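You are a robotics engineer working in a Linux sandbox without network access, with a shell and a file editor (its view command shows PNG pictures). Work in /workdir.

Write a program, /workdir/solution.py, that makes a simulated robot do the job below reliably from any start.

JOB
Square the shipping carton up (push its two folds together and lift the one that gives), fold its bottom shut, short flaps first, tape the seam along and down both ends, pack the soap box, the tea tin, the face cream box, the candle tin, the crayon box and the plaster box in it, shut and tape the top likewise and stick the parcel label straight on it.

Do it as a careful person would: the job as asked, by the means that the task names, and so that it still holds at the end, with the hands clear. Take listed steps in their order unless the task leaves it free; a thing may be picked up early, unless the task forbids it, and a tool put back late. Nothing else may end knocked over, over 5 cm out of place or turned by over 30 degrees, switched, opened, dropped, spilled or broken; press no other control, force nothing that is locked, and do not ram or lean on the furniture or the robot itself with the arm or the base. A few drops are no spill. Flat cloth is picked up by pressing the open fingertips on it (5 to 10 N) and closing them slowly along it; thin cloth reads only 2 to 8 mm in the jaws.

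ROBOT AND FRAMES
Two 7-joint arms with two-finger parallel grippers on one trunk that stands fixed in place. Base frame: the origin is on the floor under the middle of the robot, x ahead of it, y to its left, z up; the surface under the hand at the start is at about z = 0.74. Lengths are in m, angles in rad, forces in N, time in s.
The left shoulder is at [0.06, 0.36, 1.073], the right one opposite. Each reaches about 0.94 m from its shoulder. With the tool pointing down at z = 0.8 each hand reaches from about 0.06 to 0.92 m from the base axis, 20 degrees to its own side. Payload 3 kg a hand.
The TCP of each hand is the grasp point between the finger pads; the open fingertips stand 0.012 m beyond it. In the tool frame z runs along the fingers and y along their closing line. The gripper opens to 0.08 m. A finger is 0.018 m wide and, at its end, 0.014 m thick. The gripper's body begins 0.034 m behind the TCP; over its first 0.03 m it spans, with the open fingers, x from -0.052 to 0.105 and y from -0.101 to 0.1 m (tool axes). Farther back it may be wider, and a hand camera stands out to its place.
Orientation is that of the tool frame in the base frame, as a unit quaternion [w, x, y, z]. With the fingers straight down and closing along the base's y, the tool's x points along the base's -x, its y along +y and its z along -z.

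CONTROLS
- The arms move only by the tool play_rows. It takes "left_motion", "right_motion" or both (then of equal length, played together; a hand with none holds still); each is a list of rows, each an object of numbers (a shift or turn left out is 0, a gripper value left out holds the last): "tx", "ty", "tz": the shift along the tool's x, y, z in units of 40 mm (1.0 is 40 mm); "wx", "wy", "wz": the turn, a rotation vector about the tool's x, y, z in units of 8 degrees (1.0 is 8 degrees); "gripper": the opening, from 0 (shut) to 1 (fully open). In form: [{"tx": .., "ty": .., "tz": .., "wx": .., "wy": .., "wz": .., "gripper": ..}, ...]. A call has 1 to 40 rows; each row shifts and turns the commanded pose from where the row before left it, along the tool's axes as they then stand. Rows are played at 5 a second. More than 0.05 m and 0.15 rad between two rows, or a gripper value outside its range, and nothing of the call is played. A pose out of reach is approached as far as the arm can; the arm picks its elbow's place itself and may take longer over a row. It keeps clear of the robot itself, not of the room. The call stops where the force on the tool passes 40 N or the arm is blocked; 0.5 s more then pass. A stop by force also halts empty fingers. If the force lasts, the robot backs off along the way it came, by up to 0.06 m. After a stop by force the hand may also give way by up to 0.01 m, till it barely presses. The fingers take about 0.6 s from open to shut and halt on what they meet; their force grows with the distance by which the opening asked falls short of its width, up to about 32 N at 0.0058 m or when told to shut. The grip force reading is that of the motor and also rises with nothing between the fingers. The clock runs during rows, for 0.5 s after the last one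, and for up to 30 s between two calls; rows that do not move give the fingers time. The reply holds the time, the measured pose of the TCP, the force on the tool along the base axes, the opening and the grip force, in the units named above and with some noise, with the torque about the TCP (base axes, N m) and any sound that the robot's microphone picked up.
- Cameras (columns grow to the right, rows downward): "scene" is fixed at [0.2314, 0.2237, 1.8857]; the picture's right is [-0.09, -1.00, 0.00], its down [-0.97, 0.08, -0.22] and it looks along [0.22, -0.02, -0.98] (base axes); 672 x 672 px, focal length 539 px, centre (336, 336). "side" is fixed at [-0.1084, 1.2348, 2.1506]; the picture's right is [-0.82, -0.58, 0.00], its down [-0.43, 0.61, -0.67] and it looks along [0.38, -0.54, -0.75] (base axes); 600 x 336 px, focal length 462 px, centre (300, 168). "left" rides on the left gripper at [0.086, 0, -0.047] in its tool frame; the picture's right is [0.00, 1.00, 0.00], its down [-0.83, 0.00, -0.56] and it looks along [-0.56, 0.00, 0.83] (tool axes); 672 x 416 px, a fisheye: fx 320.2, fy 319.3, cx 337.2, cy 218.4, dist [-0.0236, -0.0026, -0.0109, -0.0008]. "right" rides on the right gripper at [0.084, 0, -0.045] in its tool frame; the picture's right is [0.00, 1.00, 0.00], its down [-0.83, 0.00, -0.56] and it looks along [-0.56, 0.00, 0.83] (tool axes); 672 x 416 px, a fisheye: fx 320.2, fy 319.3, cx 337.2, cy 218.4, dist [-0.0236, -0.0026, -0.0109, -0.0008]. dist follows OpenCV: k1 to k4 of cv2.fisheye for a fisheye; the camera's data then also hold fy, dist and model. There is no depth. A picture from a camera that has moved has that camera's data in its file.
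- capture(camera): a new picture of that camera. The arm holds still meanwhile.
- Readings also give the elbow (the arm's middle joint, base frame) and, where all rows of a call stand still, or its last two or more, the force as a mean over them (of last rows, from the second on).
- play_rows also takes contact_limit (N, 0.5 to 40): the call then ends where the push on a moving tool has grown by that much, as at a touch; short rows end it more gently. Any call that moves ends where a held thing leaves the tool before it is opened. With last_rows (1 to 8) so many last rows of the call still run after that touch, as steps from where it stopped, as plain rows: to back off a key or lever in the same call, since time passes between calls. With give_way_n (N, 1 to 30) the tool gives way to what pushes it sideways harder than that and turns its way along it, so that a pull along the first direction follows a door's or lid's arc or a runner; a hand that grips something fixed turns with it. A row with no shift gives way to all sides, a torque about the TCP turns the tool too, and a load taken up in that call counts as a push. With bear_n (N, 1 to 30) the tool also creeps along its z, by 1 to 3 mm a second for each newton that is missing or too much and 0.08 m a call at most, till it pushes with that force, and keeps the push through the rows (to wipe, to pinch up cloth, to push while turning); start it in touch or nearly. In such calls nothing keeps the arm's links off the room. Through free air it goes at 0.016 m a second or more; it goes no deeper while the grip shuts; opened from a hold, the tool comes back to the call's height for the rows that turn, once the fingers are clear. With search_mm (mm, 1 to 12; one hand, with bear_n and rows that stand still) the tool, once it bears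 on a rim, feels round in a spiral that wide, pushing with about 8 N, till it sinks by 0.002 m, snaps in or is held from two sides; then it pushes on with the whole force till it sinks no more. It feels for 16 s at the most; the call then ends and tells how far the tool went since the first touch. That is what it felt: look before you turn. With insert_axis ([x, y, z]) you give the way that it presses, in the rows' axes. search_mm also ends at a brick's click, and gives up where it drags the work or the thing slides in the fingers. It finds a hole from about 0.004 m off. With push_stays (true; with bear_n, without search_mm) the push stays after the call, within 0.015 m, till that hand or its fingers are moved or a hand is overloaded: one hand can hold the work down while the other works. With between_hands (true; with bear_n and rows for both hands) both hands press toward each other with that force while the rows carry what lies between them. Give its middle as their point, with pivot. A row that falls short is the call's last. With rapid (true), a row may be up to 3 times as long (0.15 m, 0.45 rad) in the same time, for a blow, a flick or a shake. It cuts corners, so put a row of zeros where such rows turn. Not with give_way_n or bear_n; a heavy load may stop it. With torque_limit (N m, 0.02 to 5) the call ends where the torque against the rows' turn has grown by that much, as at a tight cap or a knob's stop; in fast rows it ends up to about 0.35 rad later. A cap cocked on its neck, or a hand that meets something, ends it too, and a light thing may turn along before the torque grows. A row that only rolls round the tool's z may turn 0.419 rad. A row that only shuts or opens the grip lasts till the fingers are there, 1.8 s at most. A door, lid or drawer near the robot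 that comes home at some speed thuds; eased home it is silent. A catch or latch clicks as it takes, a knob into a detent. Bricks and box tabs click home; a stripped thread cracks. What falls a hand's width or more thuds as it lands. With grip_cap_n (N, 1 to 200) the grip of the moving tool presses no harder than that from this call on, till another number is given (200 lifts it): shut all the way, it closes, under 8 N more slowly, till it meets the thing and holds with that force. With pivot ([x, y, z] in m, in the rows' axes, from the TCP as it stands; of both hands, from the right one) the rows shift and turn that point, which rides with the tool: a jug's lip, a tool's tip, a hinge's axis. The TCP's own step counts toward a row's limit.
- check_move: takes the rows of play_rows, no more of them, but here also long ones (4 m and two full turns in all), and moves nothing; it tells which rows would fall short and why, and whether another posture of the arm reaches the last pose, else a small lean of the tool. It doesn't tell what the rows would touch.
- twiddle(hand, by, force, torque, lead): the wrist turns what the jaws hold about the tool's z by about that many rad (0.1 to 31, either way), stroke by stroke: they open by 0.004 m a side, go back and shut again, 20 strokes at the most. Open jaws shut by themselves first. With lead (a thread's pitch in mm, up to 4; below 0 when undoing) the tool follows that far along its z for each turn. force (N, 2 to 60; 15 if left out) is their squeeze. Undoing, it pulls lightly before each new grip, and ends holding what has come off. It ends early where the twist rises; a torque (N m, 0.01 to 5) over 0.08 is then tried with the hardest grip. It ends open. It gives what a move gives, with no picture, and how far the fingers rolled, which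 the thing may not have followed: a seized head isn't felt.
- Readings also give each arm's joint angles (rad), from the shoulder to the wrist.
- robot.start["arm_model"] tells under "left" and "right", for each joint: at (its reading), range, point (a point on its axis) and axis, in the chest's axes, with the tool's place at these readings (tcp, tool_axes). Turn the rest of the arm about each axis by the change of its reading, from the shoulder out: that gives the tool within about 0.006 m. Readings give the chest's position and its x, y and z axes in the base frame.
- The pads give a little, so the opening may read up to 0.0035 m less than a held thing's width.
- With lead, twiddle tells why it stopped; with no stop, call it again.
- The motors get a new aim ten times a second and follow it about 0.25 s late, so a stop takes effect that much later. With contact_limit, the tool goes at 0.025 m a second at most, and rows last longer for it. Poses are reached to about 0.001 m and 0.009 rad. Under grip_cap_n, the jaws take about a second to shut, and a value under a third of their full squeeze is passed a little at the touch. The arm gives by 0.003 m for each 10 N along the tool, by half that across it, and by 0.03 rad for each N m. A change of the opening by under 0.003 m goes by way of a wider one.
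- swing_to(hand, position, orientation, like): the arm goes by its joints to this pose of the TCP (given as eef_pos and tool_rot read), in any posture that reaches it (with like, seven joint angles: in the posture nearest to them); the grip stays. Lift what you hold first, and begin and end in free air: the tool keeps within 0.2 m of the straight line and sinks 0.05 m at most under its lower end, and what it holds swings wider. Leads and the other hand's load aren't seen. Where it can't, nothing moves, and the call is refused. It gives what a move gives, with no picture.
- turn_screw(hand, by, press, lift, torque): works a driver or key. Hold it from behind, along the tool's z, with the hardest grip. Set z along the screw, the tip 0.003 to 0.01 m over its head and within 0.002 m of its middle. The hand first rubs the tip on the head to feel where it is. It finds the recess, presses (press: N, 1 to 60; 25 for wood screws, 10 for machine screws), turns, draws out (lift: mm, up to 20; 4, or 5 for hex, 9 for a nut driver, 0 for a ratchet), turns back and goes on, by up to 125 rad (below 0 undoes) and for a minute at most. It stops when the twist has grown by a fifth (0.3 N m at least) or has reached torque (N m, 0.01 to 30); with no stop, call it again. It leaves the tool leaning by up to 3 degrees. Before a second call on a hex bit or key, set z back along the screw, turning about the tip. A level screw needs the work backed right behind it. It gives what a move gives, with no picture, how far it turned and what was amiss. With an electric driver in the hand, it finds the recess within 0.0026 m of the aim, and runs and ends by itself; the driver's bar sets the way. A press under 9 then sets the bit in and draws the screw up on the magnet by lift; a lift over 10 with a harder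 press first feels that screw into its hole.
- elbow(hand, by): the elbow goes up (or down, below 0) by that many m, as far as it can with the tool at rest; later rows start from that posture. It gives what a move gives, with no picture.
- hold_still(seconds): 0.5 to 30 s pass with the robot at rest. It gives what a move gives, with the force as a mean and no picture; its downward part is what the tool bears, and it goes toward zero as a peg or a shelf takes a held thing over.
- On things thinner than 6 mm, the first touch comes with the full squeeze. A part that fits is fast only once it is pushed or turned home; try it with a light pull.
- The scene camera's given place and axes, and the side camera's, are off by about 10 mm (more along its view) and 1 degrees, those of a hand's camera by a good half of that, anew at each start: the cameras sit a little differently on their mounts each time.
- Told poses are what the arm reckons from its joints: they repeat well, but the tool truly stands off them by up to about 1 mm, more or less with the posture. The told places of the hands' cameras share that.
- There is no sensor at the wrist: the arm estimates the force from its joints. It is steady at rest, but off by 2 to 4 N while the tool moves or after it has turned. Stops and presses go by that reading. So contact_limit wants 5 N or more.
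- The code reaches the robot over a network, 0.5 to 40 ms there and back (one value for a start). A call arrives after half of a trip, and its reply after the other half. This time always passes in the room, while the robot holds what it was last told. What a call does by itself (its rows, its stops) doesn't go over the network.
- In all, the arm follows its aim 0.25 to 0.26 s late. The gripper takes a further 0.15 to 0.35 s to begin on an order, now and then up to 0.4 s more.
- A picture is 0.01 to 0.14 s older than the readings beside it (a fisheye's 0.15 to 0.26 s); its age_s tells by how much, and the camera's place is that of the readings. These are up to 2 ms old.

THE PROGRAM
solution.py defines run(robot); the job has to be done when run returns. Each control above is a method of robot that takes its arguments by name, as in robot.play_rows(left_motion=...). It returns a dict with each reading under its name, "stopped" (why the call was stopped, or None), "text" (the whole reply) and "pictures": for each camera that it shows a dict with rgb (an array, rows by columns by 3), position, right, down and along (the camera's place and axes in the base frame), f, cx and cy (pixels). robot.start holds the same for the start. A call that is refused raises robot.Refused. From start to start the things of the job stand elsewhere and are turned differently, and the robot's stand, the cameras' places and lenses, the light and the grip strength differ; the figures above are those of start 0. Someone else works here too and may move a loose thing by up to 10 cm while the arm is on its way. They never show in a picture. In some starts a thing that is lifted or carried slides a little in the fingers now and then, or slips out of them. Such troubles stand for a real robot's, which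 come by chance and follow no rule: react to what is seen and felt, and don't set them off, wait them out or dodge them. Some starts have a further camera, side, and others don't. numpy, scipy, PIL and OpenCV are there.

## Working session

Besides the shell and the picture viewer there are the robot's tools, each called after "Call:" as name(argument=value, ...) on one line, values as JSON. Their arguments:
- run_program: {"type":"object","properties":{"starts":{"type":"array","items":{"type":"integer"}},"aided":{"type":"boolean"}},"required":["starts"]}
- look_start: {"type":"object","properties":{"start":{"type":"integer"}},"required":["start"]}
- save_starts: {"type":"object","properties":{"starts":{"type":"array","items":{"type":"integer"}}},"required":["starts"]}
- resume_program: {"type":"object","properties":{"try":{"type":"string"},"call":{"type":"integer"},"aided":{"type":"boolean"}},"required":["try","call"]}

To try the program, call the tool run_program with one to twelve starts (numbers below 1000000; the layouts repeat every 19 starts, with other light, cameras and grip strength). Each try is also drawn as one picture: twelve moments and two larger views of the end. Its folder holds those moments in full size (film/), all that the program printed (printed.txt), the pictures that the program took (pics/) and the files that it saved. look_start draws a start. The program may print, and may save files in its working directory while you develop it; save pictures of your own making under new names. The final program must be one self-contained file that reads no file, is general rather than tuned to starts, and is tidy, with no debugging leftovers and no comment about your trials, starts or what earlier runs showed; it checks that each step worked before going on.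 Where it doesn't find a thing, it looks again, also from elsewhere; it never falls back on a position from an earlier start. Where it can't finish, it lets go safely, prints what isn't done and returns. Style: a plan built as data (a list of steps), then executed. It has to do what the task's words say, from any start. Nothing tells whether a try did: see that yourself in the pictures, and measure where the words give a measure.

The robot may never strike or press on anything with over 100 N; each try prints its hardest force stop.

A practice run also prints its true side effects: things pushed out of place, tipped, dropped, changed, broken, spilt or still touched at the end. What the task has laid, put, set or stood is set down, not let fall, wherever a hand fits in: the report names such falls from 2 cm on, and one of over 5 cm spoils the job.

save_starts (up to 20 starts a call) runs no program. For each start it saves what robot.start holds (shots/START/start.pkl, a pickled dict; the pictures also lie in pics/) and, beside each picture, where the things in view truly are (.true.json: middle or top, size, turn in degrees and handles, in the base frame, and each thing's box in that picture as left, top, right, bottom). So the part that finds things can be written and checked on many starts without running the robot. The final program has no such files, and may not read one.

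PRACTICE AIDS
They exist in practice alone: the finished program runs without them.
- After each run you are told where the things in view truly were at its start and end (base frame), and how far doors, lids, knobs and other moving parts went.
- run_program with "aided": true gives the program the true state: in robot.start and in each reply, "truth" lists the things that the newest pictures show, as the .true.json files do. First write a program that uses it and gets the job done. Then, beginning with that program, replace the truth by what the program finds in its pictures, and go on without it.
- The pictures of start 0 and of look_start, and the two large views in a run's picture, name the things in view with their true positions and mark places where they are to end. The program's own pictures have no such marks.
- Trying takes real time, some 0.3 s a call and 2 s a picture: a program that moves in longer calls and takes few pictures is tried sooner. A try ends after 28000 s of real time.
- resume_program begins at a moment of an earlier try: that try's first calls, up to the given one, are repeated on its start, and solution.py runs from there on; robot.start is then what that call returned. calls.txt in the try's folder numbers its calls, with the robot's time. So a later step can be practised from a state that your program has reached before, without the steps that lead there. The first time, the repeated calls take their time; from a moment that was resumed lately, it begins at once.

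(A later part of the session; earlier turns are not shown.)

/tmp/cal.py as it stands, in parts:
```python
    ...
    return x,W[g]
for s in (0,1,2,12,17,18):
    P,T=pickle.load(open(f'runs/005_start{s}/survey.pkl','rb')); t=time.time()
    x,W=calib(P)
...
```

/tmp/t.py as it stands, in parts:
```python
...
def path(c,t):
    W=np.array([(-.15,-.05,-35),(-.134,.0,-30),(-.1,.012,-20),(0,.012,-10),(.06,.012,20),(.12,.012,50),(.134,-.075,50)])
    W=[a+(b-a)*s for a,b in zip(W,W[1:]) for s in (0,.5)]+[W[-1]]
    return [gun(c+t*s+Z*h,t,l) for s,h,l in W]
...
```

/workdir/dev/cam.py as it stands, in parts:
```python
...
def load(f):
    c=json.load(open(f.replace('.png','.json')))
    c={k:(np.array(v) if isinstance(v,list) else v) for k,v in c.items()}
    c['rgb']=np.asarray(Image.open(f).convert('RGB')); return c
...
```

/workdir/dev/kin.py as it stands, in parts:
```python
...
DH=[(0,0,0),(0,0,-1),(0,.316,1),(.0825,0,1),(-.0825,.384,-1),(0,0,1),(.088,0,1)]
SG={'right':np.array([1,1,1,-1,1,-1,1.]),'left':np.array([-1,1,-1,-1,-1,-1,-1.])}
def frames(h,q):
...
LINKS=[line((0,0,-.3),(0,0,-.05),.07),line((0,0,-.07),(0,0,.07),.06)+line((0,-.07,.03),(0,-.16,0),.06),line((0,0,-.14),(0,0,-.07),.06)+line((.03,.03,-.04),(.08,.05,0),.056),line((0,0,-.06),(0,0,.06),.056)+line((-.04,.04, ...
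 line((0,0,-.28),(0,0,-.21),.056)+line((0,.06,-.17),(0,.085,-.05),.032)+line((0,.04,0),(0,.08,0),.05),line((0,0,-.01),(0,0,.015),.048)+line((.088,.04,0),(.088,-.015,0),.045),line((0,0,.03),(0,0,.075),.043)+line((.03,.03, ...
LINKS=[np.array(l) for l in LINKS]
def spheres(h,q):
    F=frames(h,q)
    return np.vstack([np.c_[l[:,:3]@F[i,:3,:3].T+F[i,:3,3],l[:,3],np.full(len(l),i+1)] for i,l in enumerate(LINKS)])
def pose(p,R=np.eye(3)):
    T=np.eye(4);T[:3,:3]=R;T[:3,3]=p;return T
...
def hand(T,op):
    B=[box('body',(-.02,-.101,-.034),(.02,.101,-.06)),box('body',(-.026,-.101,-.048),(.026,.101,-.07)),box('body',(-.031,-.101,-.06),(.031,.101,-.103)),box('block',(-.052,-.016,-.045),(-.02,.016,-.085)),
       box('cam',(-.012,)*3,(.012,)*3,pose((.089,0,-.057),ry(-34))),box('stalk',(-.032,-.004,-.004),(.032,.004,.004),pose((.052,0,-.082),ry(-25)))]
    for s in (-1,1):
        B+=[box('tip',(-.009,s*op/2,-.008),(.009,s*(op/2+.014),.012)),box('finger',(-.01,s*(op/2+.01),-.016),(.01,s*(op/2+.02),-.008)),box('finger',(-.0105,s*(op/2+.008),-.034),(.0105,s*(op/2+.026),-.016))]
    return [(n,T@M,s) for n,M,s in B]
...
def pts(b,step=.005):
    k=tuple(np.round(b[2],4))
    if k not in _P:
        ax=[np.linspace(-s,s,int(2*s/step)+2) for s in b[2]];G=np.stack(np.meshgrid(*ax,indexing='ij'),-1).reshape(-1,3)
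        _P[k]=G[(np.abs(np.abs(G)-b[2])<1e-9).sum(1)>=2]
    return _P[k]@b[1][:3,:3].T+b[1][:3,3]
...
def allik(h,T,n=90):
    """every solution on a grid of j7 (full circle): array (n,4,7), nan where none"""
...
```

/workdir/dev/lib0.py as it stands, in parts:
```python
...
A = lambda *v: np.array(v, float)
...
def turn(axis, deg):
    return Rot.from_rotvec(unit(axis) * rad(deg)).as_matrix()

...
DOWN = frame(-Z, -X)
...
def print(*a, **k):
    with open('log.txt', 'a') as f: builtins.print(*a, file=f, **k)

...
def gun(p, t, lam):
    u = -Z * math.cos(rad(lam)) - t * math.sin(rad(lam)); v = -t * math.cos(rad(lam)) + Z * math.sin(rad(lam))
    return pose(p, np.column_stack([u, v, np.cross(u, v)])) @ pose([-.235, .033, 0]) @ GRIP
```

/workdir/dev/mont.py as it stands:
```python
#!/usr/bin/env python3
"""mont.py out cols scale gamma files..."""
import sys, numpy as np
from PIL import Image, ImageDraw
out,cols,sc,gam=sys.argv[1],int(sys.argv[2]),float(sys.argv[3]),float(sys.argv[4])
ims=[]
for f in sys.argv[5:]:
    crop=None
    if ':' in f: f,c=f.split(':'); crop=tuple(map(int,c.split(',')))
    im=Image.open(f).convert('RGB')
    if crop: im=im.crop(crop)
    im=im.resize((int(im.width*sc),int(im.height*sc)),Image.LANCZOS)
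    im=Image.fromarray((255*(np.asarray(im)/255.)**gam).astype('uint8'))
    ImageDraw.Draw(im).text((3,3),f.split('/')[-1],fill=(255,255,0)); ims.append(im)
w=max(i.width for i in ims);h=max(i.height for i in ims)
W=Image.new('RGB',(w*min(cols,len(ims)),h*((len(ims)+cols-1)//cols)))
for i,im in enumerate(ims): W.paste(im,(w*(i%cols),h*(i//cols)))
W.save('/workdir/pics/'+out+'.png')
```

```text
truly, at the start (base frame, m): shipping carton middle [0.483, 0.16, 0.742], turned -90.0 degrees; soap box middle [0.445, 0.473, 0.758], turned 41.0 degrees; shipping carton inside top [0.438, 0.16, 0.828], turned -90.0 degrees; tea tin middle [0.525, 0.534, 0.765], turned 58.0 degrees; face cream box middle [0.604, 0.595, 0.765], turned 34.0 degrees; candle tin middle [0.498, 0.405, 0.761], turned 3.0 degrees; crayon box middle [0.577, 0.466, 0.754], turned 36.0 degrees; plaster box middle [0.656, 0.527, 0.757], turned 42.0 degrees; parcel label middle [0.532, -0.38, 0.815], turned -90.0 degrees; shipping carton back bottom flap middle [0.389, -0.01, 0.752], turned to 0.0 degrees (shut 90.0, open 0.0); shipping carton back wall middle [0.483, -0.01, 0.752], turned to 178.0 degrees (shut 90.0, open 0.0); shipping carton front bottom flap middle [0.389, 0.16, 0.742], turned to 0.0 degrees (shut 90.0, open 0.0); shipping carton left bottom flap middle [0.393, 0.195, 0.749], turned to 0.0 degrees (shut 90.0, open 0.0); shipping carton left wall middle [0.483, 0.195, 0.749], turned to 2.0 degrees (shut 90.0, open 0.0); shipping carton back top flap middle [0.577, -0.01, 0.752], turned to 0.0 degrees (shut 90.0, open 0.0); picking tray middle [0.551, 0.5, 0.747], turned 38.0 degrees
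truly, at the end (base frame, m): soap box middle [0.445, 0.473, 0.758], turned 41.0 degrees; shipping carton inside top [0.438, 0.16, 0.828], turned -90.0 degrees; tea tin middle [0.525, 0.534, 0.765], turned 58.0 degrees; face cream box middle [0.604, 0.595, 0.765], turned 34.0 degrees; candle tin middle [0.498, 0.405, 0.761], turned 3.0 degrees; crayon box middle [0.577, 0.466, 0.754], turned 36.0 degrees; plaster box middle [0.656, 0.527, 0.757], turned 42.0 degrees; parcel label middle [0.532, -0.38, 0.815], turned -90.0 degrees; label feeder middle [0.558, -0.38, 0.777], turned -90.0 degrees; shipping carton left wall middle [0.483, 0.195, 0.749], turned to 2.0 degrees (shut 90.0, open 0.0); shipping carton left top flap middle [0.573, 0.195, 0.749], turned to 0.0 degrees (shut 90.0, open 0.0); blue tape gun middle [0.498, -0.224, 0.769], turned 0.0 degrees; labelled carton middle [0.28, -0.7, 0.945], turned 178.0 degrees; shipping carton front top flap middle [0.577, 0.16, 0.742], turned to 0.0 degrees (shut 90.0, open 0.0); shipping carton left bottom flap middle [0.393, 0.195, 0.749], turned to 0.0 degrees (shut 90.0, open 0.0); shipping carton front bottom flap middle [0.389, 0.16, 0.742], turned to 0.0 degrees (shut 90.0, open 0.0)
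truly, parts that move: shipping carton back bottom flap turns from 90 (shut) to 0 (open) degrees: 0 at the start, 0 to 0 on the way, 0 at the end; shipping carton back wall turns from 90 (shut) to 0 (open) degrees: 178 at the start, 178 to 178 on the way, 178 at the end; shipping carton front bottom flap turns from 90 (shut) to 0 (open) degrees: 0 at the start, 0 to 0 on the way, 0 at the end; shipping carton left bottom flap turns from 90 (shut) to 0 (open) degrees: 0 at the start, 0 to 0 on the way, 0 at the end; shipping carton left wall turns from 90 (shut) to 0 (open) degrees: 2 at the start, 2 to 2 on the way, 2 at the end; shipping carton back top flap turns from 90 (shut) to 0 (open) degrees: 0 at the start, 0 to 0 on the way, 0 at the end; shipping carton front top flap turns from 90 (shut) to 0 (open) degrees: 0 at the start, 0 to 0 on the way, 0 at the end; shipping carton left top flap turns from 90 (shut) to 0 (open) degrees: 0 at the start, 0 to 0 on the way, 0 at the end

start 26: the program ran to its end; ended at 13 s after 15 calls; force stops 0; side effects: none; picture: runs/025_start26/film.png
truly, at the start (base frame, m): shipping carton middle [0.531, 0.157, 0.742], turned -74.0 degrees; soap box middle [0.704, 0.499, 0.758], turned -141.0 degrees; shipping carton inside top [0.488, 0.145, 0.828], turned -74.0 degrees; tea tin middle [0.623, 0.44, 0.765], turned -124.0 degrees; face cream box middle [0.543, 0.381, 0.765], turned -148.0 degrees; candle tin middle [0.653, 0.569, 0.761], turned -179.0 degrees; crayon box middle [0.573, 0.51, 0.754], turned -146.0 degrees; plaster box middle [0.492, 0.451, 0.757], turned -140.0 degrees; parcel label middle [0.61, -0.374, 0.815], turned -102.0 degrees; picking tray middle [0.598, 0.475,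 0.747], turned -144.0 degrees; shipping carton back bottom flap middle [0.486, -0.032, 0.752], turned to 0.0 degrees (shut 90.0, open 0.0); shipping carton front bottom flap middle [0.441, 0.132, 0.742], turned to 0.0 degrees (shut 90.0, open 0.0); shipping carton left bottom flap middle [0.435, 0.167, 0.749], turned to 0.0 degrees (shut 90.0, open 0.0); shipping carton back wall middle [0.577, -0.007, 0.752], turned to 178.0 degrees (shut 90.0, open 0.0); shipping carton left wall middle [0.522, 0.191, 0.749], turned to 2.0 degrees (shut 90.0, open 0.0); shipping carton back top flap middle [0.667, 0.018, 0.752], turned to 0.0 degrees (shut 90.0, open 0.0)
truly, at the end (base frame, m): shipping carton middle [0.531, 0.157, 0.742], turned -74.0 degrees; soap box middle [0.704, 0.499, 0.758], turned -141.0 degrees; shipping carton inside top [0.488, 0.145, 0.828], turned -74.0 degrees; tea tin middle [0.623, 0.44, 0.765], turned -124.0 degrees; face cream box middle [0.543, 0.381, 0.765], turned -148.0 degrees; candle tin middle [0.653, 0.569, 0.761], turned -179.0 degrees; crayon box middle [0.573, 0.51, 0.754], turned -146.0 degrees; plaster box middle [0.492, 0.451, 0.757], turned -140.0 degrees; parcel label middle [0.61, -0.374, 0.815], turned -102.0 degrees; label feeder middle [0.636, -0.379, 0.777], turned -102.0 degrees; labelled carton middle [0.33, -0.7, 0.945], turned 178.0 degrees; shipping carton left wall middle [0.522, 0.191, 0.749], turned to 2.0 degrees (shut 90.0, open 0.0); shipping carton left top flap middle [0.608, 0.215, 0.749], turned to 0.0 degrees (shut 90.0, open 0.0); shipping carton left bottom flap middle [0.435, 0.167, 0.749], turned to 0.0 degrees (shut 90.0, open 0.0); shipping carton front top flap middle [0.621, 0.182, 0.742], turned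 to 0.0 degrees (shut 90.0, open 0.0); shipping carton front bottom flap middle [0.441, 0.132, 0.742], turned to 0.0 degrees (shut 90.0, open 0.0)
truly, parts that move: shipping carton back bottom flap turns from 90 (shut) to 0 (open) degrees: 0 at the start, 0 to 0 on the way, 0 at the end; shipping carton front bottom flap turns from 90 (shut) to 0 (open) degrees: 0 at the start, 0 to 0 on the way, 0 at the end; shipping carton left bottom flap turns from 90 (shut) to 0 (open) degrees: 0 at the start, 0 to 0 on the way, 0 at the end; shipping carton back wall turns from 90 (shut) to 0 (open) degrees: 178 at the start, 178 to 178 on the way, 178 at the end; shipping carton left wall turns from 90 (shut) to 0 (open) degrees: 2 at the start, 2 to 2 on the way, 2 at the end; shipping carton back top flap turns from 90 (shut) to 0 (open) degrees: 0 at the start, 0 to 0 on the way, 0 at the end; shipping carton left top flap turns from 90 (shut) to 0 (open) degrees: 0 at the start, 0 to 0 on the way, 0 at the end; shipping carton right bottom flap turns from 90 (shut) to 0 (open) degrees: -0 at the start, -0 to -0 on the way, -0 at the end

start 27: the program ran to its end; ended at 12 s after 15 calls; force stops 0; side effects: none; picture: runs/025_start27/film.png
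truly, at the start (base frame, m): shipping carton middle [0.512, 0.142, 0.742], turned -85.0 degrees; soap box middle [0.451, 0.469, 0.758], turned 17.0 degrees; shipping carton inside top [0.468, 0.138, 0.828], turned -85.0 degrees; tea tin middle [0.548, 0.493, 0.765], turned 34.0 degrees; face cream box middle [0.645, 0.516, 0.765], turned 10.0 degrees; candle tin middle [0.471, 0.385, 0.761], turned -21.0 degrees; crayon box middle [0.568, 0.409, 0.754], turned 12.0 degrees; plaster box middle [0.665, 0.433, 0.757], turned 18.0 degrees; parcel label middle [0.589, -0.378, 0.815], turned -85.0 degrees; shipping carton back top flap middle [0.62, -0.019, 0.752], turned to 0.0 degrees (shut 90.0, open 0.0); shipping carton back wall middle [0.527, -0.027, 0.752], turned to 178.0 degrees (shut 90.0, open 0.0); shipping carton back bottom flap middle [0.433, -0.035, 0.752], turned to 0.0 degrees (shut 90.0, open 0.0); shipping carton front top flap middle [0.606, 0.15, 0.742], turned to 0.0 degrees (shut 90.0, open 0.0); blue tape gun middle [0.546, -0.216, 0.769], turned 2.0 degrees; shipping carton left top flap middle [0.599, 0.185, 0.749], turned to 0.0 degrees (shut 90.0, open 0.0); shipping carton left wall middle [0.509, 0.177, 0.749], turned to 2.0 degrees (shut 90.0, open 0.0)
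truly, at the end (base frame, m): shipping carton middle [0.512, 0.142, 0.742], turned -85.0 degrees; soap box middle [0.451, 0.469, 0.758], turned 17.0 degrees; shipping carton inside top [0.468, 0.138, 0.828], turned -85.0 degrees; tea tin middle [0.548, 0.493, 0.765], turned 34.0 degrees; face cream box middle [0.645, 0.516, 0.765], turned 10.0 degrees; candle tin middle [0.471, 0.385, 0.761], turned -21.0 degrees; crayon box middle [0.568, 0.409, 0.754], turned 12.0 degrees; plaster box middle [0.665, 0.433, 0.757], turned 18.0 degrees; parcel label middle [0.589, -0.378, 0.815], turned -85.0 degrees; label feeder middle [0.615, -0.376, 0.777], turned -85.0 degrees; shipping carton left wall middle [0.509, 0.177, 0.749], turned to 2.0 degrees (shut 90.0, open 0.0); shipping carton left top flap middle [0.599, 0.185, 0.749], turned to 0.0 degrees (shut 90.0, open 0.0); shipping carton left bottom flap middle [0.42, 0.169, 0.749], turned to 0.0 degrees (shut 90.0, open 0.0); blue tape gun middle [0.546, -0.216, 0.769], turned 2.0 degrees; shipping carton front top flap middle [0.606, 0.15, 0.742], turned to 0.0 degrees (shut 90.0, open 0.0); shipping carton front bottom flap middle [0.419, 0.134, 0.742], turned to 0.0 degrees (shut 90.0, open 0.0)
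truly, parts that move: shipping carton back top flap turns from 90 (shut) to 0 (open) degrees: 0 at the start, 0 to 0 on the way, 0 at the end; shipping carton back wall turns from 90 (shut) to 0 (open) degrees: 178 at the start, 178 to 178 on the way, 178 at the end; shipping carton back bottom flap turns from 90 (shut) to 0 (open) degrees: 0 at the start, 0 to 0 on the way, 0 at the end; shipping carton front top flap turns from 90 (shut) to 0 (open) degrees: 0 at the start, 0 to 0 on the way, 0 at the end; shipping carton left top flap turns from 90 (shut) to 0 (open) degrees: 0 at the start, 0 to 0 on the way, 0 at the end; shipping carton left wall turns from 90 (shut) to 0 (open) degrees: 2 at the start, 2 to 2 on the way, 2 at the end; shipping carton front bottom flap turns from 90 (shut) to 0 (open) degrees: 0 at the start, 0 to 0 on the way, 0 at the end; shipping carton left bottom flap turns from 90 (shut) to 0 (open) degrees: 0 at the start, 0 to 0 on the way, 0 at the end

start 28: the program ran to its end; ended at 11 s after 15 calls; force stops 0; side effects: none; picture: runs/025_start28/film.png
truly, at the start (base frame, m): shipping carton middle [0.456, 0.243, 0.742], turned -77.0 degrees; soap box middle [0.59, 0.54, 0.758], turned 12.0 degrees; shipping carton inside top [0.413, 0.233, 0.828], turned -77.0 degrees; tea tin middle [0.689, 0.556, 0.765], turned 29.0 degrees; face cream box middle [0.788, 0.572, 0.765], turned 5.0 degrees; candle tin middle [0.604, 0.455, 0.761], turned -26.0 degrees; crayon box middle [0.703, 0.471, 0.754], turned 7.0 degrees; plaster box middle [0.802, 0.487, 0.757], turned 13.0 degrees; parcel label middle [0.528, -0.365, 0.815], turned -91.0 degrees; shipping carton back wall middle [0.494, 0.078,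 0.752], turned to 178.0 degrees (shut 90.0, open 0.0); shipping carton back bottom flap middle [0.403, 0.057, 0.752], turned to 0.0 degrees (shut 90.0, open 0.0); shipping carton back top flap middle [0.586, 0.099, 0.752], turned to 0.0 degrees (shut 90.0, open 0.0); shipping carton front bottom flap middle [0.365, 0.222, 0.742], turned to 0.0 degrees (shut 90.0, open 0.0); shipping carton left wall middle [0.448, 0.278, 0.749], turned to 2.0 degrees (shut 90.0, open 0.0); shipping carton front top flap middle [0.548, 0.264, 0.742], turned to 0.0 degrees (shut 90.0, open 0.0); shipping carton left bottom flap middle [0.361, 0.257, 0.749], turned to 0.0 degrees (shut 90.0, open 0.0)
truly, at the end (base frame, m): soap box middle [0.59, 0.54, 0.758], turned 12.0 degrees; shipping carton inside top [0.413, 0.233, 0.828], turned -77.0 degrees; tea tin middle [0.689, 0.556, 0.765], turned 29.0 degrees; face cream box middle [0.788, 0.572, 0.765], turned 5.0 degrees; candle tin middle [0.604, 0.455, 0.761], turned -26.0 degrees; crayon box middle [0.703, 0.471, 0.754], turned 7.0 degrees; plaster box middle [0.802, 0.487, 0.757], turned 13.0 degrees; parcel label middle [0.528, -0.365, 0.815], turned -91.0 degrees; label feeder middle [0.554, -0.366, 0.777], turned -91.0 degrees; labelled carton middle [0.28, -0.7, 0.945], turned 178.0 degrees; shipping carton front top flap middle [0.548, 0.264, 0.742], turned to 0.0 degrees (shut 90.0, open 0.0); shipping carton left top flap middle [0.536, 0.298, 0.749], turned to 0.0 degrees (shut 90.0, open 0.0); shipping carton left wall middle [0.448, 0.278, 0.749], turned to 2.0 degrees (shut 90.0, open 0.0); shipping carton back top flap middle [0.586, 0.099, 0.752], turned to 0.0 degrees (shut 90.0, open 0.0); blue tape gun middle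 [0.498, -0.196, 0.769], turned -8.0 degrees; shipping carton back wall middle [0.494, 0.078, 0.752], turned to 178.0 degrees (shut 90.0, open 0.0)
truly, parts that move: shipping carton back wall turns from 90 (shut) to 0 (open) degrees: 178 at the start, 178 to 178 on the way, 178 at the end; shipping carton back bottom flap turns from 90 (shut) to 0 (open) degrees: 0 at the start, 0 to 0 on the way, 0 at the end; shipping carton back top flap turns from 90 (shut) to 0 (open) degrees: 0 at the start, 0 to 0 on the way, 0 at the end; shipping carton front bottom flap turns from 90 (shut) to 0 (open) degrees: 0 at the start, 0 to 0 on the way, 0 at the end; shipping carton left wall turns from 90 (shut) to 0 (open) degrees: 2 at the start, 2 to 2 on the way, 2 at the end; shipping carton front top flap turns from 90 (shut) to 0 (open) degrees: 0 at the start, 0 to 0 on the way, 0 at the end; shipping carton left bottom flap turns from 90 (shut) to 0 (open) degrees: 0 at the start, 0 to 0 on the way, 0 at the end; shipping carton left top flap turns from 90 (shut) to 0 (open) degrees: 0 at the start, 0 to 0 on the way, 0 at the end

start 29: the program ran to its end; ended at 13 s after 15 calls; force stops 0; side effects: none; picture: runs/025_start29/film.png
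truly, at the start (base frame, m): shipping carton middle [0.53, 0.096, 0.742], turned -68.0 degrees; soap box middle [0.579, 0.421, 0.758], turned 17.0 degrees; shipping carton inside top [0.488, 0.079, 0.828], turned -68.0 degrees; tea tin middle [0.676, 0.446, 0.765], turned 34.0 degrees; face cream box middle [0.773, 0.47, 0.765], turned 10.0 degrees; candle tin middle [0.6, 0.338, 0.761], turned -21.0 degrees; crayon box middle [0.697, 0.362, 0.754], turned 12.0 degrees; plaster box middle [0.794, 0.387, 0.757], turned 18.0 degrees; parcel label middle [0.575, -0.427, 0.815], turned -89.0 degrees; shipping carton back wall middle [0.594, -0.062, 0.752], turned to 178.0 degrees (shut 90.0, open 0.0); shipping carton back top flap middle [0.681, -0.026, 0.752], turned to 0.0 degrees (shut 90.0, open 0.0); shipping carton back bottom flap middle [0.507, -0.097, 0.752], turned to 0.0 degrees (shut 90.0, open 0.0); shipping carton left wall middle [0.517, 0.128, 0.749], turned to 2.0 degrees (shut 90.0, open 0.0); shipping carton front top flap middle [0.617, 0.131, 0.742], turned to 0.0 degrees (shut 90.0, open 0.0); shipping carton front bottom flap middle [0.443, 0.06, 0.742], turned to 0.0 degrees (shut 90.0, open 0.0); shipping carton left top flap middle [0.6, 0.162, 0.749], turned to 0.0 degrees (shut 90.0, open 0.0)
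truly, at the end (base frame, m): soap box middle [0.579, 0.421, 0.758], turned 17.0 degrees; shipping carton inside top [0.488, 0.079, 0.828], turned -68.0 degrees; tea tin middle [0.676, 0.446, 0.765], turned 34.0 degrees; face cream box middle [0.773, 0.47, 0.765], turned 10.0 degrees; candle tin middle [0.6, 0.338, 0.761], turned -21.0 degrees; crayon box middle [0.697, 0.362, 0.754], turned 12.0 degrees; plaster box middle [0.794, 0.387, 0.757], turned 18.0 degrees; parcel label middle [0.575, -0.427, 0.815], turned -89.0 degrees; label feeder middle [0.601, -0.426, 0.777], turned -89.0 degrees; blue tape gun middle [0.566, -0.269, 0.769], turned 2.0 degrees; shipping carton left wall middle [0.517, 0.128, 0.749], turned to 2.0 degrees (shut 90.0, open 0.0); shipping carton left top flap middle [0.6, 0.162, 0.749], turned to 0.0 degrees (shut 90.0, open 0.0); shipping carton left bottom flap middle [0.433, 0.094, 0.749], turned to 0.0 degrees (shut 90.0, open 0.0); shipping carton front top flap middle [0.617, 0.131, 0.742], turned to 0.0 degrees (shut 90.0, open 0.0); shipping carton front bottom flap middle [0.443, 0.06, 0.742], turned to 0.0 degrees (shut 90.0, open 0.0); shipping carton right bottom flap middle [0.524, -0.128, 0.745], turned to -0.0 degrees (shut 90.0, open 0.0)
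truly, parts that move: shipping carton back wall turns from 90 (shut) to 0 (open) degrees: 178 at the start, 178 to 178 on the way, 178 at the end; shipping carton back top flap turns from 90 (shut) to 0 (open) degrees: 0 at the start, 0 to 0 on the way, 0 at the end; shipping carton back bottom flap turns from 90 (shut) to 0 (open) degrees: 0 at the start, 0 to 0 on the way, 0 at the end; shipping carton left wall turns from 90 (shut) to 0 (open) degrees: 2 at the start, 2 to 2 on the way, 2 at the end; shipping carton front top flap turns from 90 (shut) to 0 (open) degrees: 0 at the start, 0 to 0 on the way, 0 at the end; shipping carton front bottom flap turns from 90 (shut) to 0 (open) degrees: 0 at the start, 0 to 0 on the way, 0 at the end; shipping carton left top flap turns from 90 (shut) to 0 (open) degrees: 0 at the start, 0 to 0 on the way, 0 at the end; shipping carton left bottom flap turns from 90 (shut) to 0 (open) degrees: 0 at the start, 0 to 0 on the way, 0 at the end

start 30: the program ran to its end; ended at 13 s after 14 calls; force stops 0; side effects: none; picture: runs/025_start30/film.png
truly, at the start (base frame, m): shipping carton middle [0.617, 0.268, 0.742], turned -90.0 degrees; soap box middle [0.74, 0.682, 0.758], turned -112.0 degrees; shipping carton inside top [0.573, 0.267, 0.828], turned -90.0 degrees; tea tin middle [0.698, 0.591, 0.765], turned -95.0 degrees; face cream box middle [0.656, 0.5, 0.765], turned -119.0 degrees; candle tin middle [0.662, 0.718, 0.761], turned -150.0 degrees; crayon box middle [0.62, 0.627, 0.754], turned -117.0 degrees; plaster box middle [0.578, 0.536, 0.757], turned -111.0 degrees; parcel label middle [0.598, -0.27, 0.815], turned -105.0 degrees; blue tape gun middle [0.578, -0.095, 0.769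], turned -2.0 degrees; shipping carton back wall middle [0.618, 0.098, 0.752], turned to 178.0 degrees (shut 90.0, open 0.0); shipping carton back top flap middle [0.712, 0.098, 0.752], turned to 0.0 degrees (shut 90.0, open 0.0); shipping carton right bottom flap middle [0.529, 0.062, 0.745], turned to -0.0 degrees (shut 90.0, open 0.0); shipping carton back bottom flap middle [0.525, 0.097, 0.752], turned to 0.0 degrees (shut 90.0, open 0.0); carton leaflet middle [0.941, 0.12, 0.873], turned -75.0 degrees; shipping carton left bottom flap middle [0.527, 0.302, 0.749], turned to 0.0 degrees (shut 90.0, open 0.0)
truly, at the end (base frame, m): soap box middle [0.74, 0.682, 0.758], turned -112.0 degrees; shipping carton inside top [0.573, 0.267, 0.828], turned -90.0 degrees; tea tin middle [0.698, 0.591, 0.765], turned -95.0 degrees; face cream box middle [0.656, 0.5, 0.765], turned -119.0 degrees; candle tin middle [0.662, 0.718, 0.761], turned -150.0 degrees; crayon box middle [0.62, 0.627, 0.754], turned -117.0 degrees; plaster box middle [0.578, 0.536, 0.757], turned -111.0 degrees; parcel label middle [0.598, -0.27, 0.815], turned -105.0 degrees; labelled carton middle [0.33, -0.6, 0.945], turned 178.0 degrees; label feeder middle [0.623, -0.277, 0.777], turned -105.0 degrees; shipping carton left bottom flap middle [0.527, 0.302, 0.749], turned to 0.0 degrees (shut 90.0, open 0.0); shipping carton front bottom flap middle [0.523, 0.267, 0.742], turned to 0.0 degrees (shut 90.0, open 0.0); shipping carton left wall middle [0.617, 0.303, 0.749], turned to 2.0 degrees (shut 90.0, open 0.0); shipping carton back bottom flap middle [0.525, 0.097, 0.752], turned to 0.0 degrees (shut 90.0, open 0.0); shipping carton back wall middle [0.618, 0.098, 0.752], turned to 178.0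 degrees (shut 90.0, open 0.0); shipping carton right bottom flap middle [0.529, 0.062, 0.745], turned to -0.0 degrees (shut 90.0, open 0.0)
truly, parts that move: shipping carton back wall turns from 90 (shut) to 0 (open) degrees: 178 at the start, 178 to 178 on the way, 178 at the end; shipping carton back top flap turns from 90 (shut) to 0 (open) degrees: 0 at the start, 0 to 0 on the way, 0 at the end; shipping carton right bottom flap turns from 90 (shut) to 0 (open) degrees: -0 at the start, -0 to -0 on the way, -0 at the end; shipping carton back bottom flap turns from 90 (shut) to 0 (open) degrees: 0 at the start, 0 to 0 on the way, 0 at the end; shipping carton left bottom flap turns from 90 (shut) to 0 (open) degrees: 0 at the start, 0 to 0 on the way, 0 at the end; shipping carton front bottom flap turns from 90 (shut) to 0 (open) degrees: 0 at the start, 0 to 0 on the way, 0 at the end; shipping carton left wall turns from 90 (shut) to 0 (open) degrees: 2 at the start, 2 to 2 on the way, 2 at the end; shipping carton left top flap turns from 90 (shut) to 0 (open) degrees: 0 at the start, 0 to 0 on the way, 0 at the end
```

```bash
cd /workdir; for s in 24 30; do grep -A2 STOP runs/025_start$s/log.txt | cut -c1-250; done; ls runs/025_start24/film runs/025_start24/pics | tr '\n' ' '; python3 dev/mont.py a 3 0.9 0.7 $(ls shots/*/pics/*side.png | head -9)
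```

```text
STOP stopped in row 7 (right hand): the force on the tool passed its limit at 40 N (the readings are from after the stop); the commanded pose is now the measured one
 t=11.8 l p=[0.5129 0.2526 1.1003] err=0.0mm/0.0 F=[ 1.2  0.1 -1.6] op=0.0799 q=[-0.32 -0.1   0.58  2.05 -0.09  1.48  0.34]
 t=11.8 r p=[ 0.4979 -0.3684  1.0506] err=0.0mm/0.0 F=[ 0.2 -1.  -2.5] op=0.0799 q=[ 0.33 -0.05 -0.41  2.13  0.12  1.48 -0.45]
STOP stopped in row 9 (right hand): the arm was blocked; the commanded pose is now the measured one
 t=13.1 l p=[0.5137 0.2358 1.1004] err=0.0mm/0.0 F=[ 0.3 -0.5  1.3] op=0.0801 q=[-0.54 -0.06  0.84  2.   -0.07  1.53  0.19]
 t=13.1 r p=[ 0.4925 -0.3785  1.0532] err=0.0mm/0.0 F=[ 0.2 -3.2 -1.4] op=0.0801 q=[ 0.17 -0.09 -0.28  2.18  0.17  1.44 -0.59]
runs/025_start24/film: 00_0s.png 01_0s.png 02_0s.png 03_7s.png 04_7s.png 05_7s.png 06_7s.png 07_7s.png 08_7s.png 09_12s.png 10_12s.png 11_12s.png  runs/025_start24/pics: 000_left.json 000_left.png 000_right.json 000_right.png 000_scene.json 000_scene.png 000_side.json 000_side.png 002_left.json 002_left.png 003_right.json 003_right.png 005_left.json 005_left.png 006_right.json 006_right.png 009_left.json 009_left.png 010_right.json 010_right.png 012_left.json 012_left.png 013_right.json 013_right.png 015_side.json 015_side.png 
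```

View /workdir/pics/a.png

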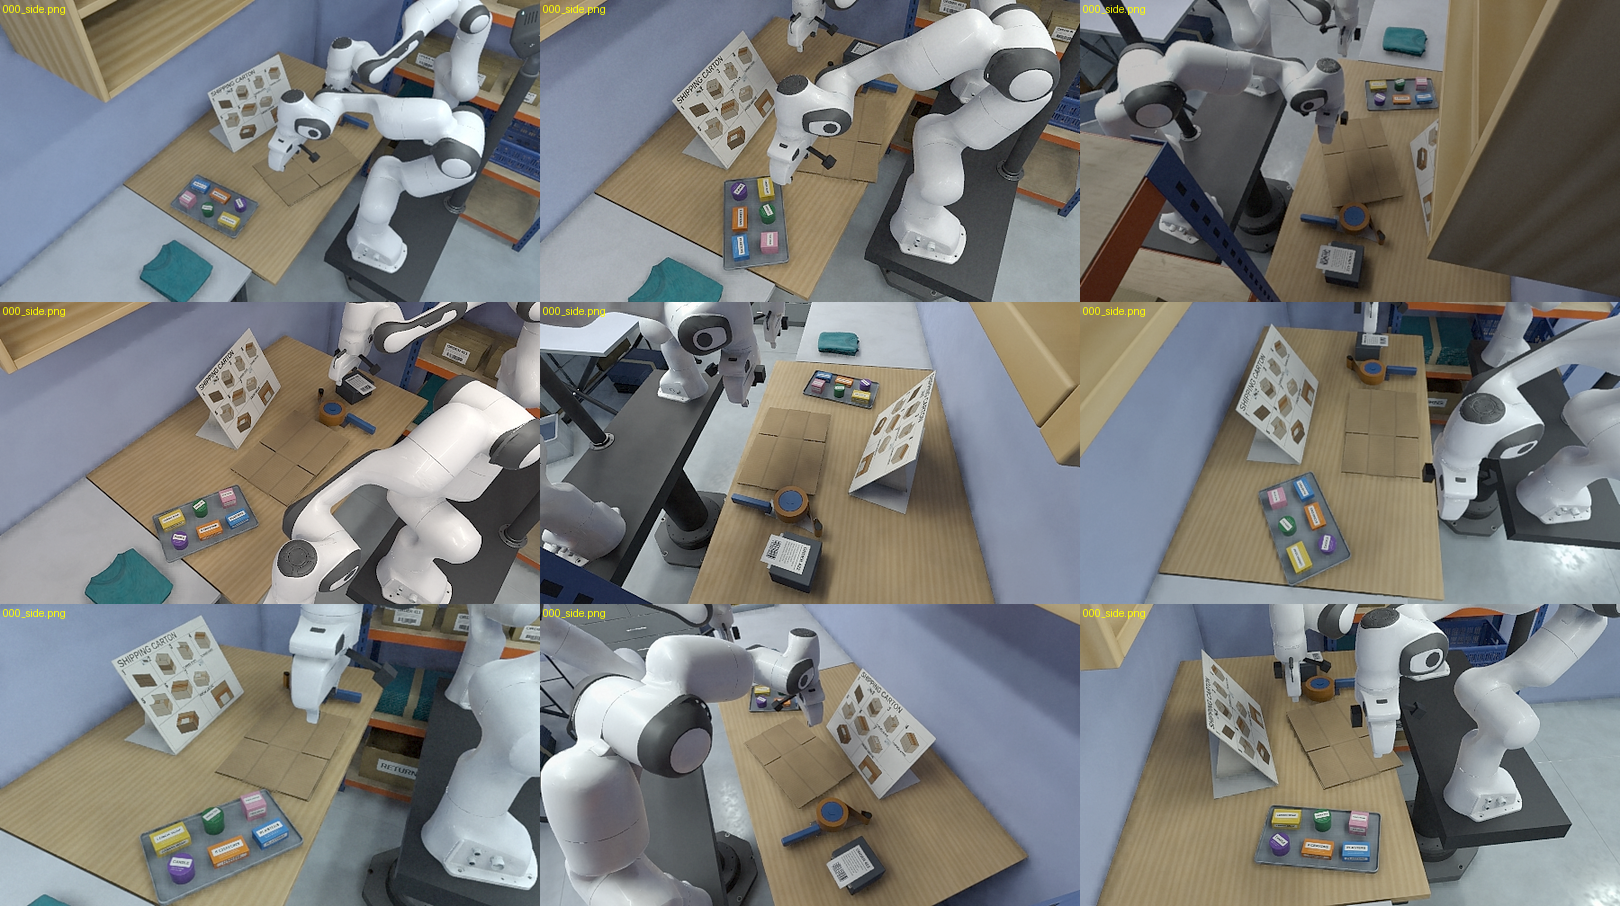

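```bash
cd /workdir
cat > dev/lay.py <<'E'
import json,glob,pickle,os,numpy as np
def layout(s):
    T={}
    for d in [f'/workdir/shots/{s}']:
        for f in sorted(glob.glob(d+'/pics/*.true.json')):
            j=json.load(open(f)); j=j if isinstance(j,list) else j['things']
            for e in j: T[e['name']]=e
    for f in glob.glob('/workdir/runs/*/survey.pkl'):
        if int(f.split('start')[1].split('/')[0])%19==s: T.update(pickle.load(open(f,'rb'))[1])
    return T
if __name__=='__main__':
    L={}
    for s in range(19):
        T=layout(s); L[s]=T
        g=lambda n:(*T[n]['centre'][:2],round(T[n]['yaw'])) if n in T else None
        k=T.get('labelled carton'); 
        print(s,'table',k and (round(k['centre'][0]+.02,2),round(k['centre'][1]+1.35,2)),'leaf',g('carton leaflet'),'tray',g('picking tray'),'gun',g('blue tape gun'),'feed',g('label feeder'))
    print({n for T in L.values() for n in T if 'shipping' not in n})
    pickle.dump(L,open('/workdir/dev/layouts.pkl','wb'))
E
python3 dev/lay.py; python3 - <<'E'
import sys; sys.path.insert(0,'/workdir/dev')
import kin,numpy as np
for q in ([ 0.33,-0.05,-0.41,2.13,0.12,1.48,-0.45],[ 0.17,-0.09,-0.28,2.18,0.17,1.44,-0.59]):
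    q=np.array(q);S=kin.spheres('right',q);i=(S[:,1]-S[:,3]).argmin();print(S[i].round(3),(S[i,1]-S[i,3]).round(3))
    P=np.vstack([kin.pts(b) for b in kin.hand(kin.frames('right',q)[7],.08)]);print(P[P[:,1].argmin()].round(3))
E
sed -i "s/for s in (0,1,2,12,17,18)/for s in (19,20,21,22,23,25,26,27,28,29)/; s/P,T=pickle.load(open(f'runs\/005/P,T,_=pickle.load(open(f'runs\/025/" /tmp/cal.py; python3 /tmp/cal.py | grep -v '^ [xs]'
```

```text
0 table (0.25, 0.7) leaf (0.808, 0.063, -102) tray (0.644, 0.564, 5) gun (0.472, -0.166, 3) feed (0.504, -0.328, -106)
1 table (0.25, 0.7) leaf (0.802, 0.221, -88) tray (0.51, 0.554, 124) gun (0.462, -0.169, 5) feed (0.52, -0.326, -91)
2 table None leaf None tray (0.514, 0.338, 97) gun (0.617, -0.361, -4) feed (0.651, -0.523, -88)
3 table (0.45, 0.55) leaf None tray (0.653, 0.386, 56) gun (0.673, -0.297, 11) feed (0.716, -0.476, -80)
4 table (0.45, 0.6) leaf None tray None gun (0.659, -0.26, -1) feed (0.747, -0.424, -79)
5 table None leaf None tray None gun (0.598, -0.125, 0) feed None
6 table (0.3, 0.65) leaf None tray (0.551, 0.5, 38) gun (0.498, -0.224, 0) feed (0.558, -0.38, -90)
7 table (0.35, 0.65) leaf None tray (0.598, 0.475, -144) gun (0.542, -0.2, 1) feed (0.636, -0.379, -102)
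8 table (0.35, 0.65) leaf (0.864, 0.066, -94) tray (0.558, 0.451, 14) gun (0.546, -0.216, 2) feed (0.615, -0.376, -85)
9 table (0.3, 0.65) leaf None tray (0.696, 0.514, 9) gun (0.498, -0.196, -8) feed (0.554, -0.366, -91)
10 table (0.35, 0.6) leaf None tray (0.687, 0.404, 14) gun (0.566, -0.269, 2) feed (0.601, -0.426, -89)
11 table None leaf None tray None gun (0.578, -0.095, -2) feed (0.623, -0.277, -105)
12 table None leaf None tray (0.75, 0.441, 167) gun (0.586, -0.202, -9) feed (0.666, -0.373, -101)
13 table None leaf None tray None gun (0.598, -0.175, 0) feed None
14 table None leaf None tray None gun (0.548, -0.125, 0) feed None
15 table None leaf None tray None gun None feed None
16 table None leaf (0.749, 0.056, -80) tray None gun None feed None
17 table None leaf None tray (0.71, 0.462, 33) gun (0.664, -0.239, -3) feed (0.701, -0.43, -85)
18 table None leaf None tray (0.56, 0.539, 165) gun (0.443, -0.157, 3) feed (0.5, -0.376, -85)
{'blue tape gun', 'parcel label', 'crayon box', 'picking tray', 'plaster box', 'label feeder', 'face cream box', 'candle tin', 'folded teal t-shirt', 'carton leaflet', 'labelled carton', 'soap box', 'tea tin'}
[ 0.122 -0.432  1.391  0.056  4.   ] -0.488
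[ 0.54  -0.492  1.126]
[ 0.107 -0.434  1.393  0.056  4.   ] -0.49
[ 0.538 -0.499  1.118]
1348 792 628 LL/LR/RR [161, 128, 339] rms 0.4 
19 [(186, 0.0), (8, -6.5), (16, -3.0), (11, -10.0), (15, -9.0), (50, -3.7), (3, -6.6)] 3.1774404048919678
1582 626 494 LL/LR/RR [286, 54, 154] rms 0.42 
20 [(85, -0.0), (20, 0.3), (36, -0.4), (36, -0.3), (16, 0.9), (17, 1.6), (10, -0.5)] 2.5525498390197754
1359 507 362 LL/LR/RR [149, 115, 98] rms 0.41 
21 [(13, -0.5), (22, 2.8), (15, 5.0), (35, -0.6), (32, 1.7), (24, 2.7), (9, 2.6)] 2.8492186069488525
950 326 174 LL/LR/RR [81, 44, 49] rms 0.49 
22 [(10, -3.1), (12, -4.2), (6, -10.5), (9, -1.4), (7, -5.0), (5, -4.5), (5, -0.3)] 2.422989845275879
1043 325 178 LL/LR/RR [92, 50, 36] rms 0.42 
23 [(7, -6.7), (10, -5.8), (2, 2.7), (7, -6.0), (19, -6.5)] 3.033815383911133
1374 660 425 LL/LR/RR [200, 110, 115] rms 0.46 
25 [(63, -0.3), (18, 0.1), (20, -1.7), (24, -1.7), (13, -0.8), (23, 0.7), (2, -5.4)] 3.121014356613159
1261 562 363 LL/LR/RR [195, 57, 111] rms 0.51 
26 [(31, -2.5), (9, -8.8), (20, -6.8), (47, -5.0), (17, -5.2), (12, -10.9), (9, -1.2)] 2.630894899368286
1378 607 433 LL/LR/RR [199, 127, 107] rms 0.4 
27 [(35, 3.1), (28, -0.9), (62, -0.1), (22, -0.6), (28, -1.1), (41, 0.3), (13, -0.9)] 2.7674381732940674
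961 435 235 LL/LR/RR [120, 33, 82] rms 0.46 
28 [(51, -1.8), (13, 1.1), (7, 3.7), (3, -23.5), (11, 2.2), (16, 2.0), (3, 9.6)] 2.617887020111084
1030 354 251 LL/LR/RR [131, 36, 84] rms 0.43 
29 [(20, 0.5), (23, -1.1), (8, -1.3), (8, -1.1), (13, -0.9), (12, 0.1), (8, -1.1)] 2.453416109085083
```

```bash
cd /workdir
cat >> dev/kin.py <<'E'
def bframes(h,Q):
    m=1 if h=='right' else -1
    s=SG[h]*Q+np.array([0,0,0,0,0,math.pi,m*math.pi/4]);N=len(Q)
    T=np.tile(pose([.06,-.36*m,1.073]),(N,1,1));out=[]
    for (a,d,al),t in zip(DH+[(0,.207,0)],list(s.T)+[np.full(N,math.pi-m*math.pi/4)]):
        c,sn=np.cos(t),np.sin(t);ca=1-abs(al);o=0*c
        T=T@np.array([[c,-sn,o,o+a],[sn*ca,c*ca,o-al,o-al*d],[sn*al,c*al,o+ca,o+ca*d],[o,o,o,o+1]]).transpose(2,0,1);out.append(T)
    return np.stack(out,1)
LI=np.concatenate([[i]*len(l) for i,l in enumerate(LINKS)]);LP=np.vstack(LINKS);RAD=LP[:,3]
def bspheres(h,Q):
    F=bframes(h,Q)[:,LI];return np.einsum('nkij,kj->nki',F[...,:3,:3],LP[:,:3])+F[...,:3,3]
E
cat > /tmp/t.py <<'E'
import sys; sys.path.insert(0,'/workdir/dev')
import lib0
from lib0 import *; from builtins import print
import kin
def path(c,t):
    W=np.array([(-.15,-.05,-33),(-.134,.0,-33),(-.1,.012,-20),(0,.012,0),(.06,.012,20),(.12,.012,50),(.134,-.075,53)])
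    W=[a+(b-a)*s for a,b in zip(W,W[1:]) for s in (0,.33,.67)]+[W[-1]]
    return [gun(c+t*s+Z*h,t,l) for s,h,l in W]
def test(h,c,t):
    prev=None; rack=min(-.47,c[1]-.62)
    for T in path(c,t):
        Q=kin.allik(h,T,180).reshape(-1,7);Q=Q[~np.isnan(Q).any(1)]
        if not len(Q): return -1
        m=np.minimum(np.minimum(Q-kin.LO,kin.HI-Q).min(1),Q[:,3]-.6);Q,m=Q[m>0],m[m>0]
        if not len(Q): return -.9
        S=kin.bspheres(h,Q)[:,12:];r=kin.RAD[12:]
        ok=((S[...,1]-r).min(1)>rack)&((S[...,2]-r).min(1)>.82);Q,m=Q[ok],m[ok]
        if not len(Q): return -.8
        if prev is not None:
            D=np.abs(Q[:,None]-prev[0][None]).max(2)<.45
            m=np.minimum(m,np.where(D,prev[1][None],-.5).max(1))
        prev=Q,m
    return m.max()
PS=(-100,-90,-80,-70,-60,-50,-40,-30,-20,-10,0)
for tilt,fl in ((0,0),(0,180),(25,180),(35,180),(50,180)):
  lib0.GRIP=pose([.045,0,-.016 if tilt==0 else -.002],turn(Y,-tilt)@turn(Z,fl)@DOWN)
  for cx in (.46,.57):
    print('tilt',tilt,fl,'cx',cx,' psi=',PS)
    for cy in (-.05,.03,.1,.18):
        print('%5.2f:'%cy,*[ '%3d'%(100*min(test('right',A(cx,cy,z),turn(Z,180+p)@X) for z in (.929,.844))) for p in PS],flush=True)
E
time python3 /tmp/t.py
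```

```text
tilt 0 0 cx 0.46  psi= (-100, -90, -80, -70, -60, -50, -40, -30, -20, -10, 0)
-0.05:   6 -90 -90 -90 -90 -90 -90 -90 -90   8 -80
 0.03:  21  17 -90 -90 -90 -90 -90 -90 -90   1  16
 0.10: -100  32  12 -90 -80 -90 -90 -90 -90 -90  26
 0.18: -100 -100 -100   1 -90 -90 -90 -90 -90 -90  17
tilt 0 0 cx 0.57  psi= (-100, -90, -80, -70, -60, -50, -40, -30, -20, -10, 0)
-0.05:  19 -90 -90 -90 -90 -90 -90 -90  16  33 -100
 0.03:  12  11 -90 -80 -90 -90 -90 -90   1  30 -100
 0.10: -100 -100 -90 -90 -90 -90 -90 -90 -90 -100 -100
 0.18: -100 -100 -100 -90 -90 -90 -90 -90 -90 -100 -100
tilt 0 180 cx 0.46  psi= (-100, -90, -80, -70, -60, -50, -40, -30, -20, -10, 0)
-0.05: -50 -90 -90 -90 -90 -90 -90 -90 -90 -50 -80
 0.03: -50 -50 -90 -90 -90 -90 -90 -90 -90 -50 -50
 0.10: -100 -50 -50 -90 -80 -90 -90 -90 -90 -90 -50
 0.18: -100 -100 -100 -50 -90 -90 -90 -90 -90 -90 -50
tilt 0 180 cx 0.57  psi= (-100, -90, -80, -70, -60, -50, -40, -30, -20, -10, 0)
-0.05: -50 -90 -90 -90 -90 -90 -90 -90 -50   7 -100
 0.03: -50 -50 -90 -80 -90 -90 -90 -90 -50   0 -100
 0.10: -100 -100 -90 -90 -90 -90 -90 -90 -90 -100 -100
 0.18: -100 -100 -100 -90 -90 -90 -90 -90 -90 -100 -100
tilt 25 180 cx 0.46  psi= (-100, -90, -80, -70, -60, -50, -40, -30, -20, -10, 0)
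-0.05: -90   4  23  17  11  24  16   3 -50 -90 -90
 0.03: -100 -90   5  28 -50   7  29   7 -50 -50 -90
 0.10: -100 -100 -90  13  24  13  19  13 -50 -50 -90
 0.18: -100 -100 -100 -90  23  20 -50  27   5 -50 -100
tilt 25 180 cx 0.57  psi= (-100, -90, -80, -70, -60, -50, -40, -30, -20, -10, 0)
-0.05: -90   8  27   4  13  16   2  18 -90 -90 -100
 0.03: -100 -90  14  15  11  21  10 -50 -50 -100 -100
 0.10: -100 -100 -100  19  17   0  18   2 -50 -100 -100
 0.18: -100 -100 -100 -100  25  15   7  10 -100 -100 -100
tilt 35 180 cx 0.46  psi= (-100, -90, -80, -70, -60, -50, -40, -30, -20, -10, 0)
-0.05: -90  19  31  42  35  25  27  28  14   1 -90
 0.03: -100  10  31  46  49  33  28  34  19   4 -50
 0.10: -100 -100 -100  41  60  45  31  33  23   8 -50
 0.18: -100 -100 -100 -100  41  59  40  33  31  14 -100
tilt 35 180 cx 0.57  psi= (-100, -90, -80, -70, -60, -50, -40, -30, -20, -10, 0)
-0.05: -100  37  58  49  33  28  56  44  18 -100 -100
 0.03: -100 -100  43  62  46  31  30  53   6 -100 -100
 0.10: -100 -100 -100  37  60  43  33  29   8 -100 -100
 0.18: -100 -100 -100 -100  16  58  45  33 -100 -100 -100
tilt 50 180 cx 0.46  psi= (-100, -90, -80, -70, -60, -50, -40, -30, -20, -10, 0)
-0.05: -50  15  31  40  46  47  44  36  23   9   3
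 0.03: -100 -100  34  48  58  63  62  56  46  33 -100
 0.10: -100 -100 -100  13  58  68  75  76  63  30 -100
 0.18: -100 -100 -100 -100 -100  57  73  80  57 -100 -100
tilt 50 180 cx 0.57  psi= (-100, -90, -80, -70, -60, -50, -40, -30, -20, -10, 0)
-0.05: -100   8  63  71  76  73  66  51 -100 -100 -100
 0.03: -100 -100 -100  57  74  86  85  49 -100 -100 -100
 0.10: -100 -100 -100 -100  54  81  83  37 -100 -100 -100
 0.18: -100 -100 -100 -100 -100  44  72   1 -100 -100 -100
real	0m37.962s
user	0m37.613s
sys	0m0.246s
```

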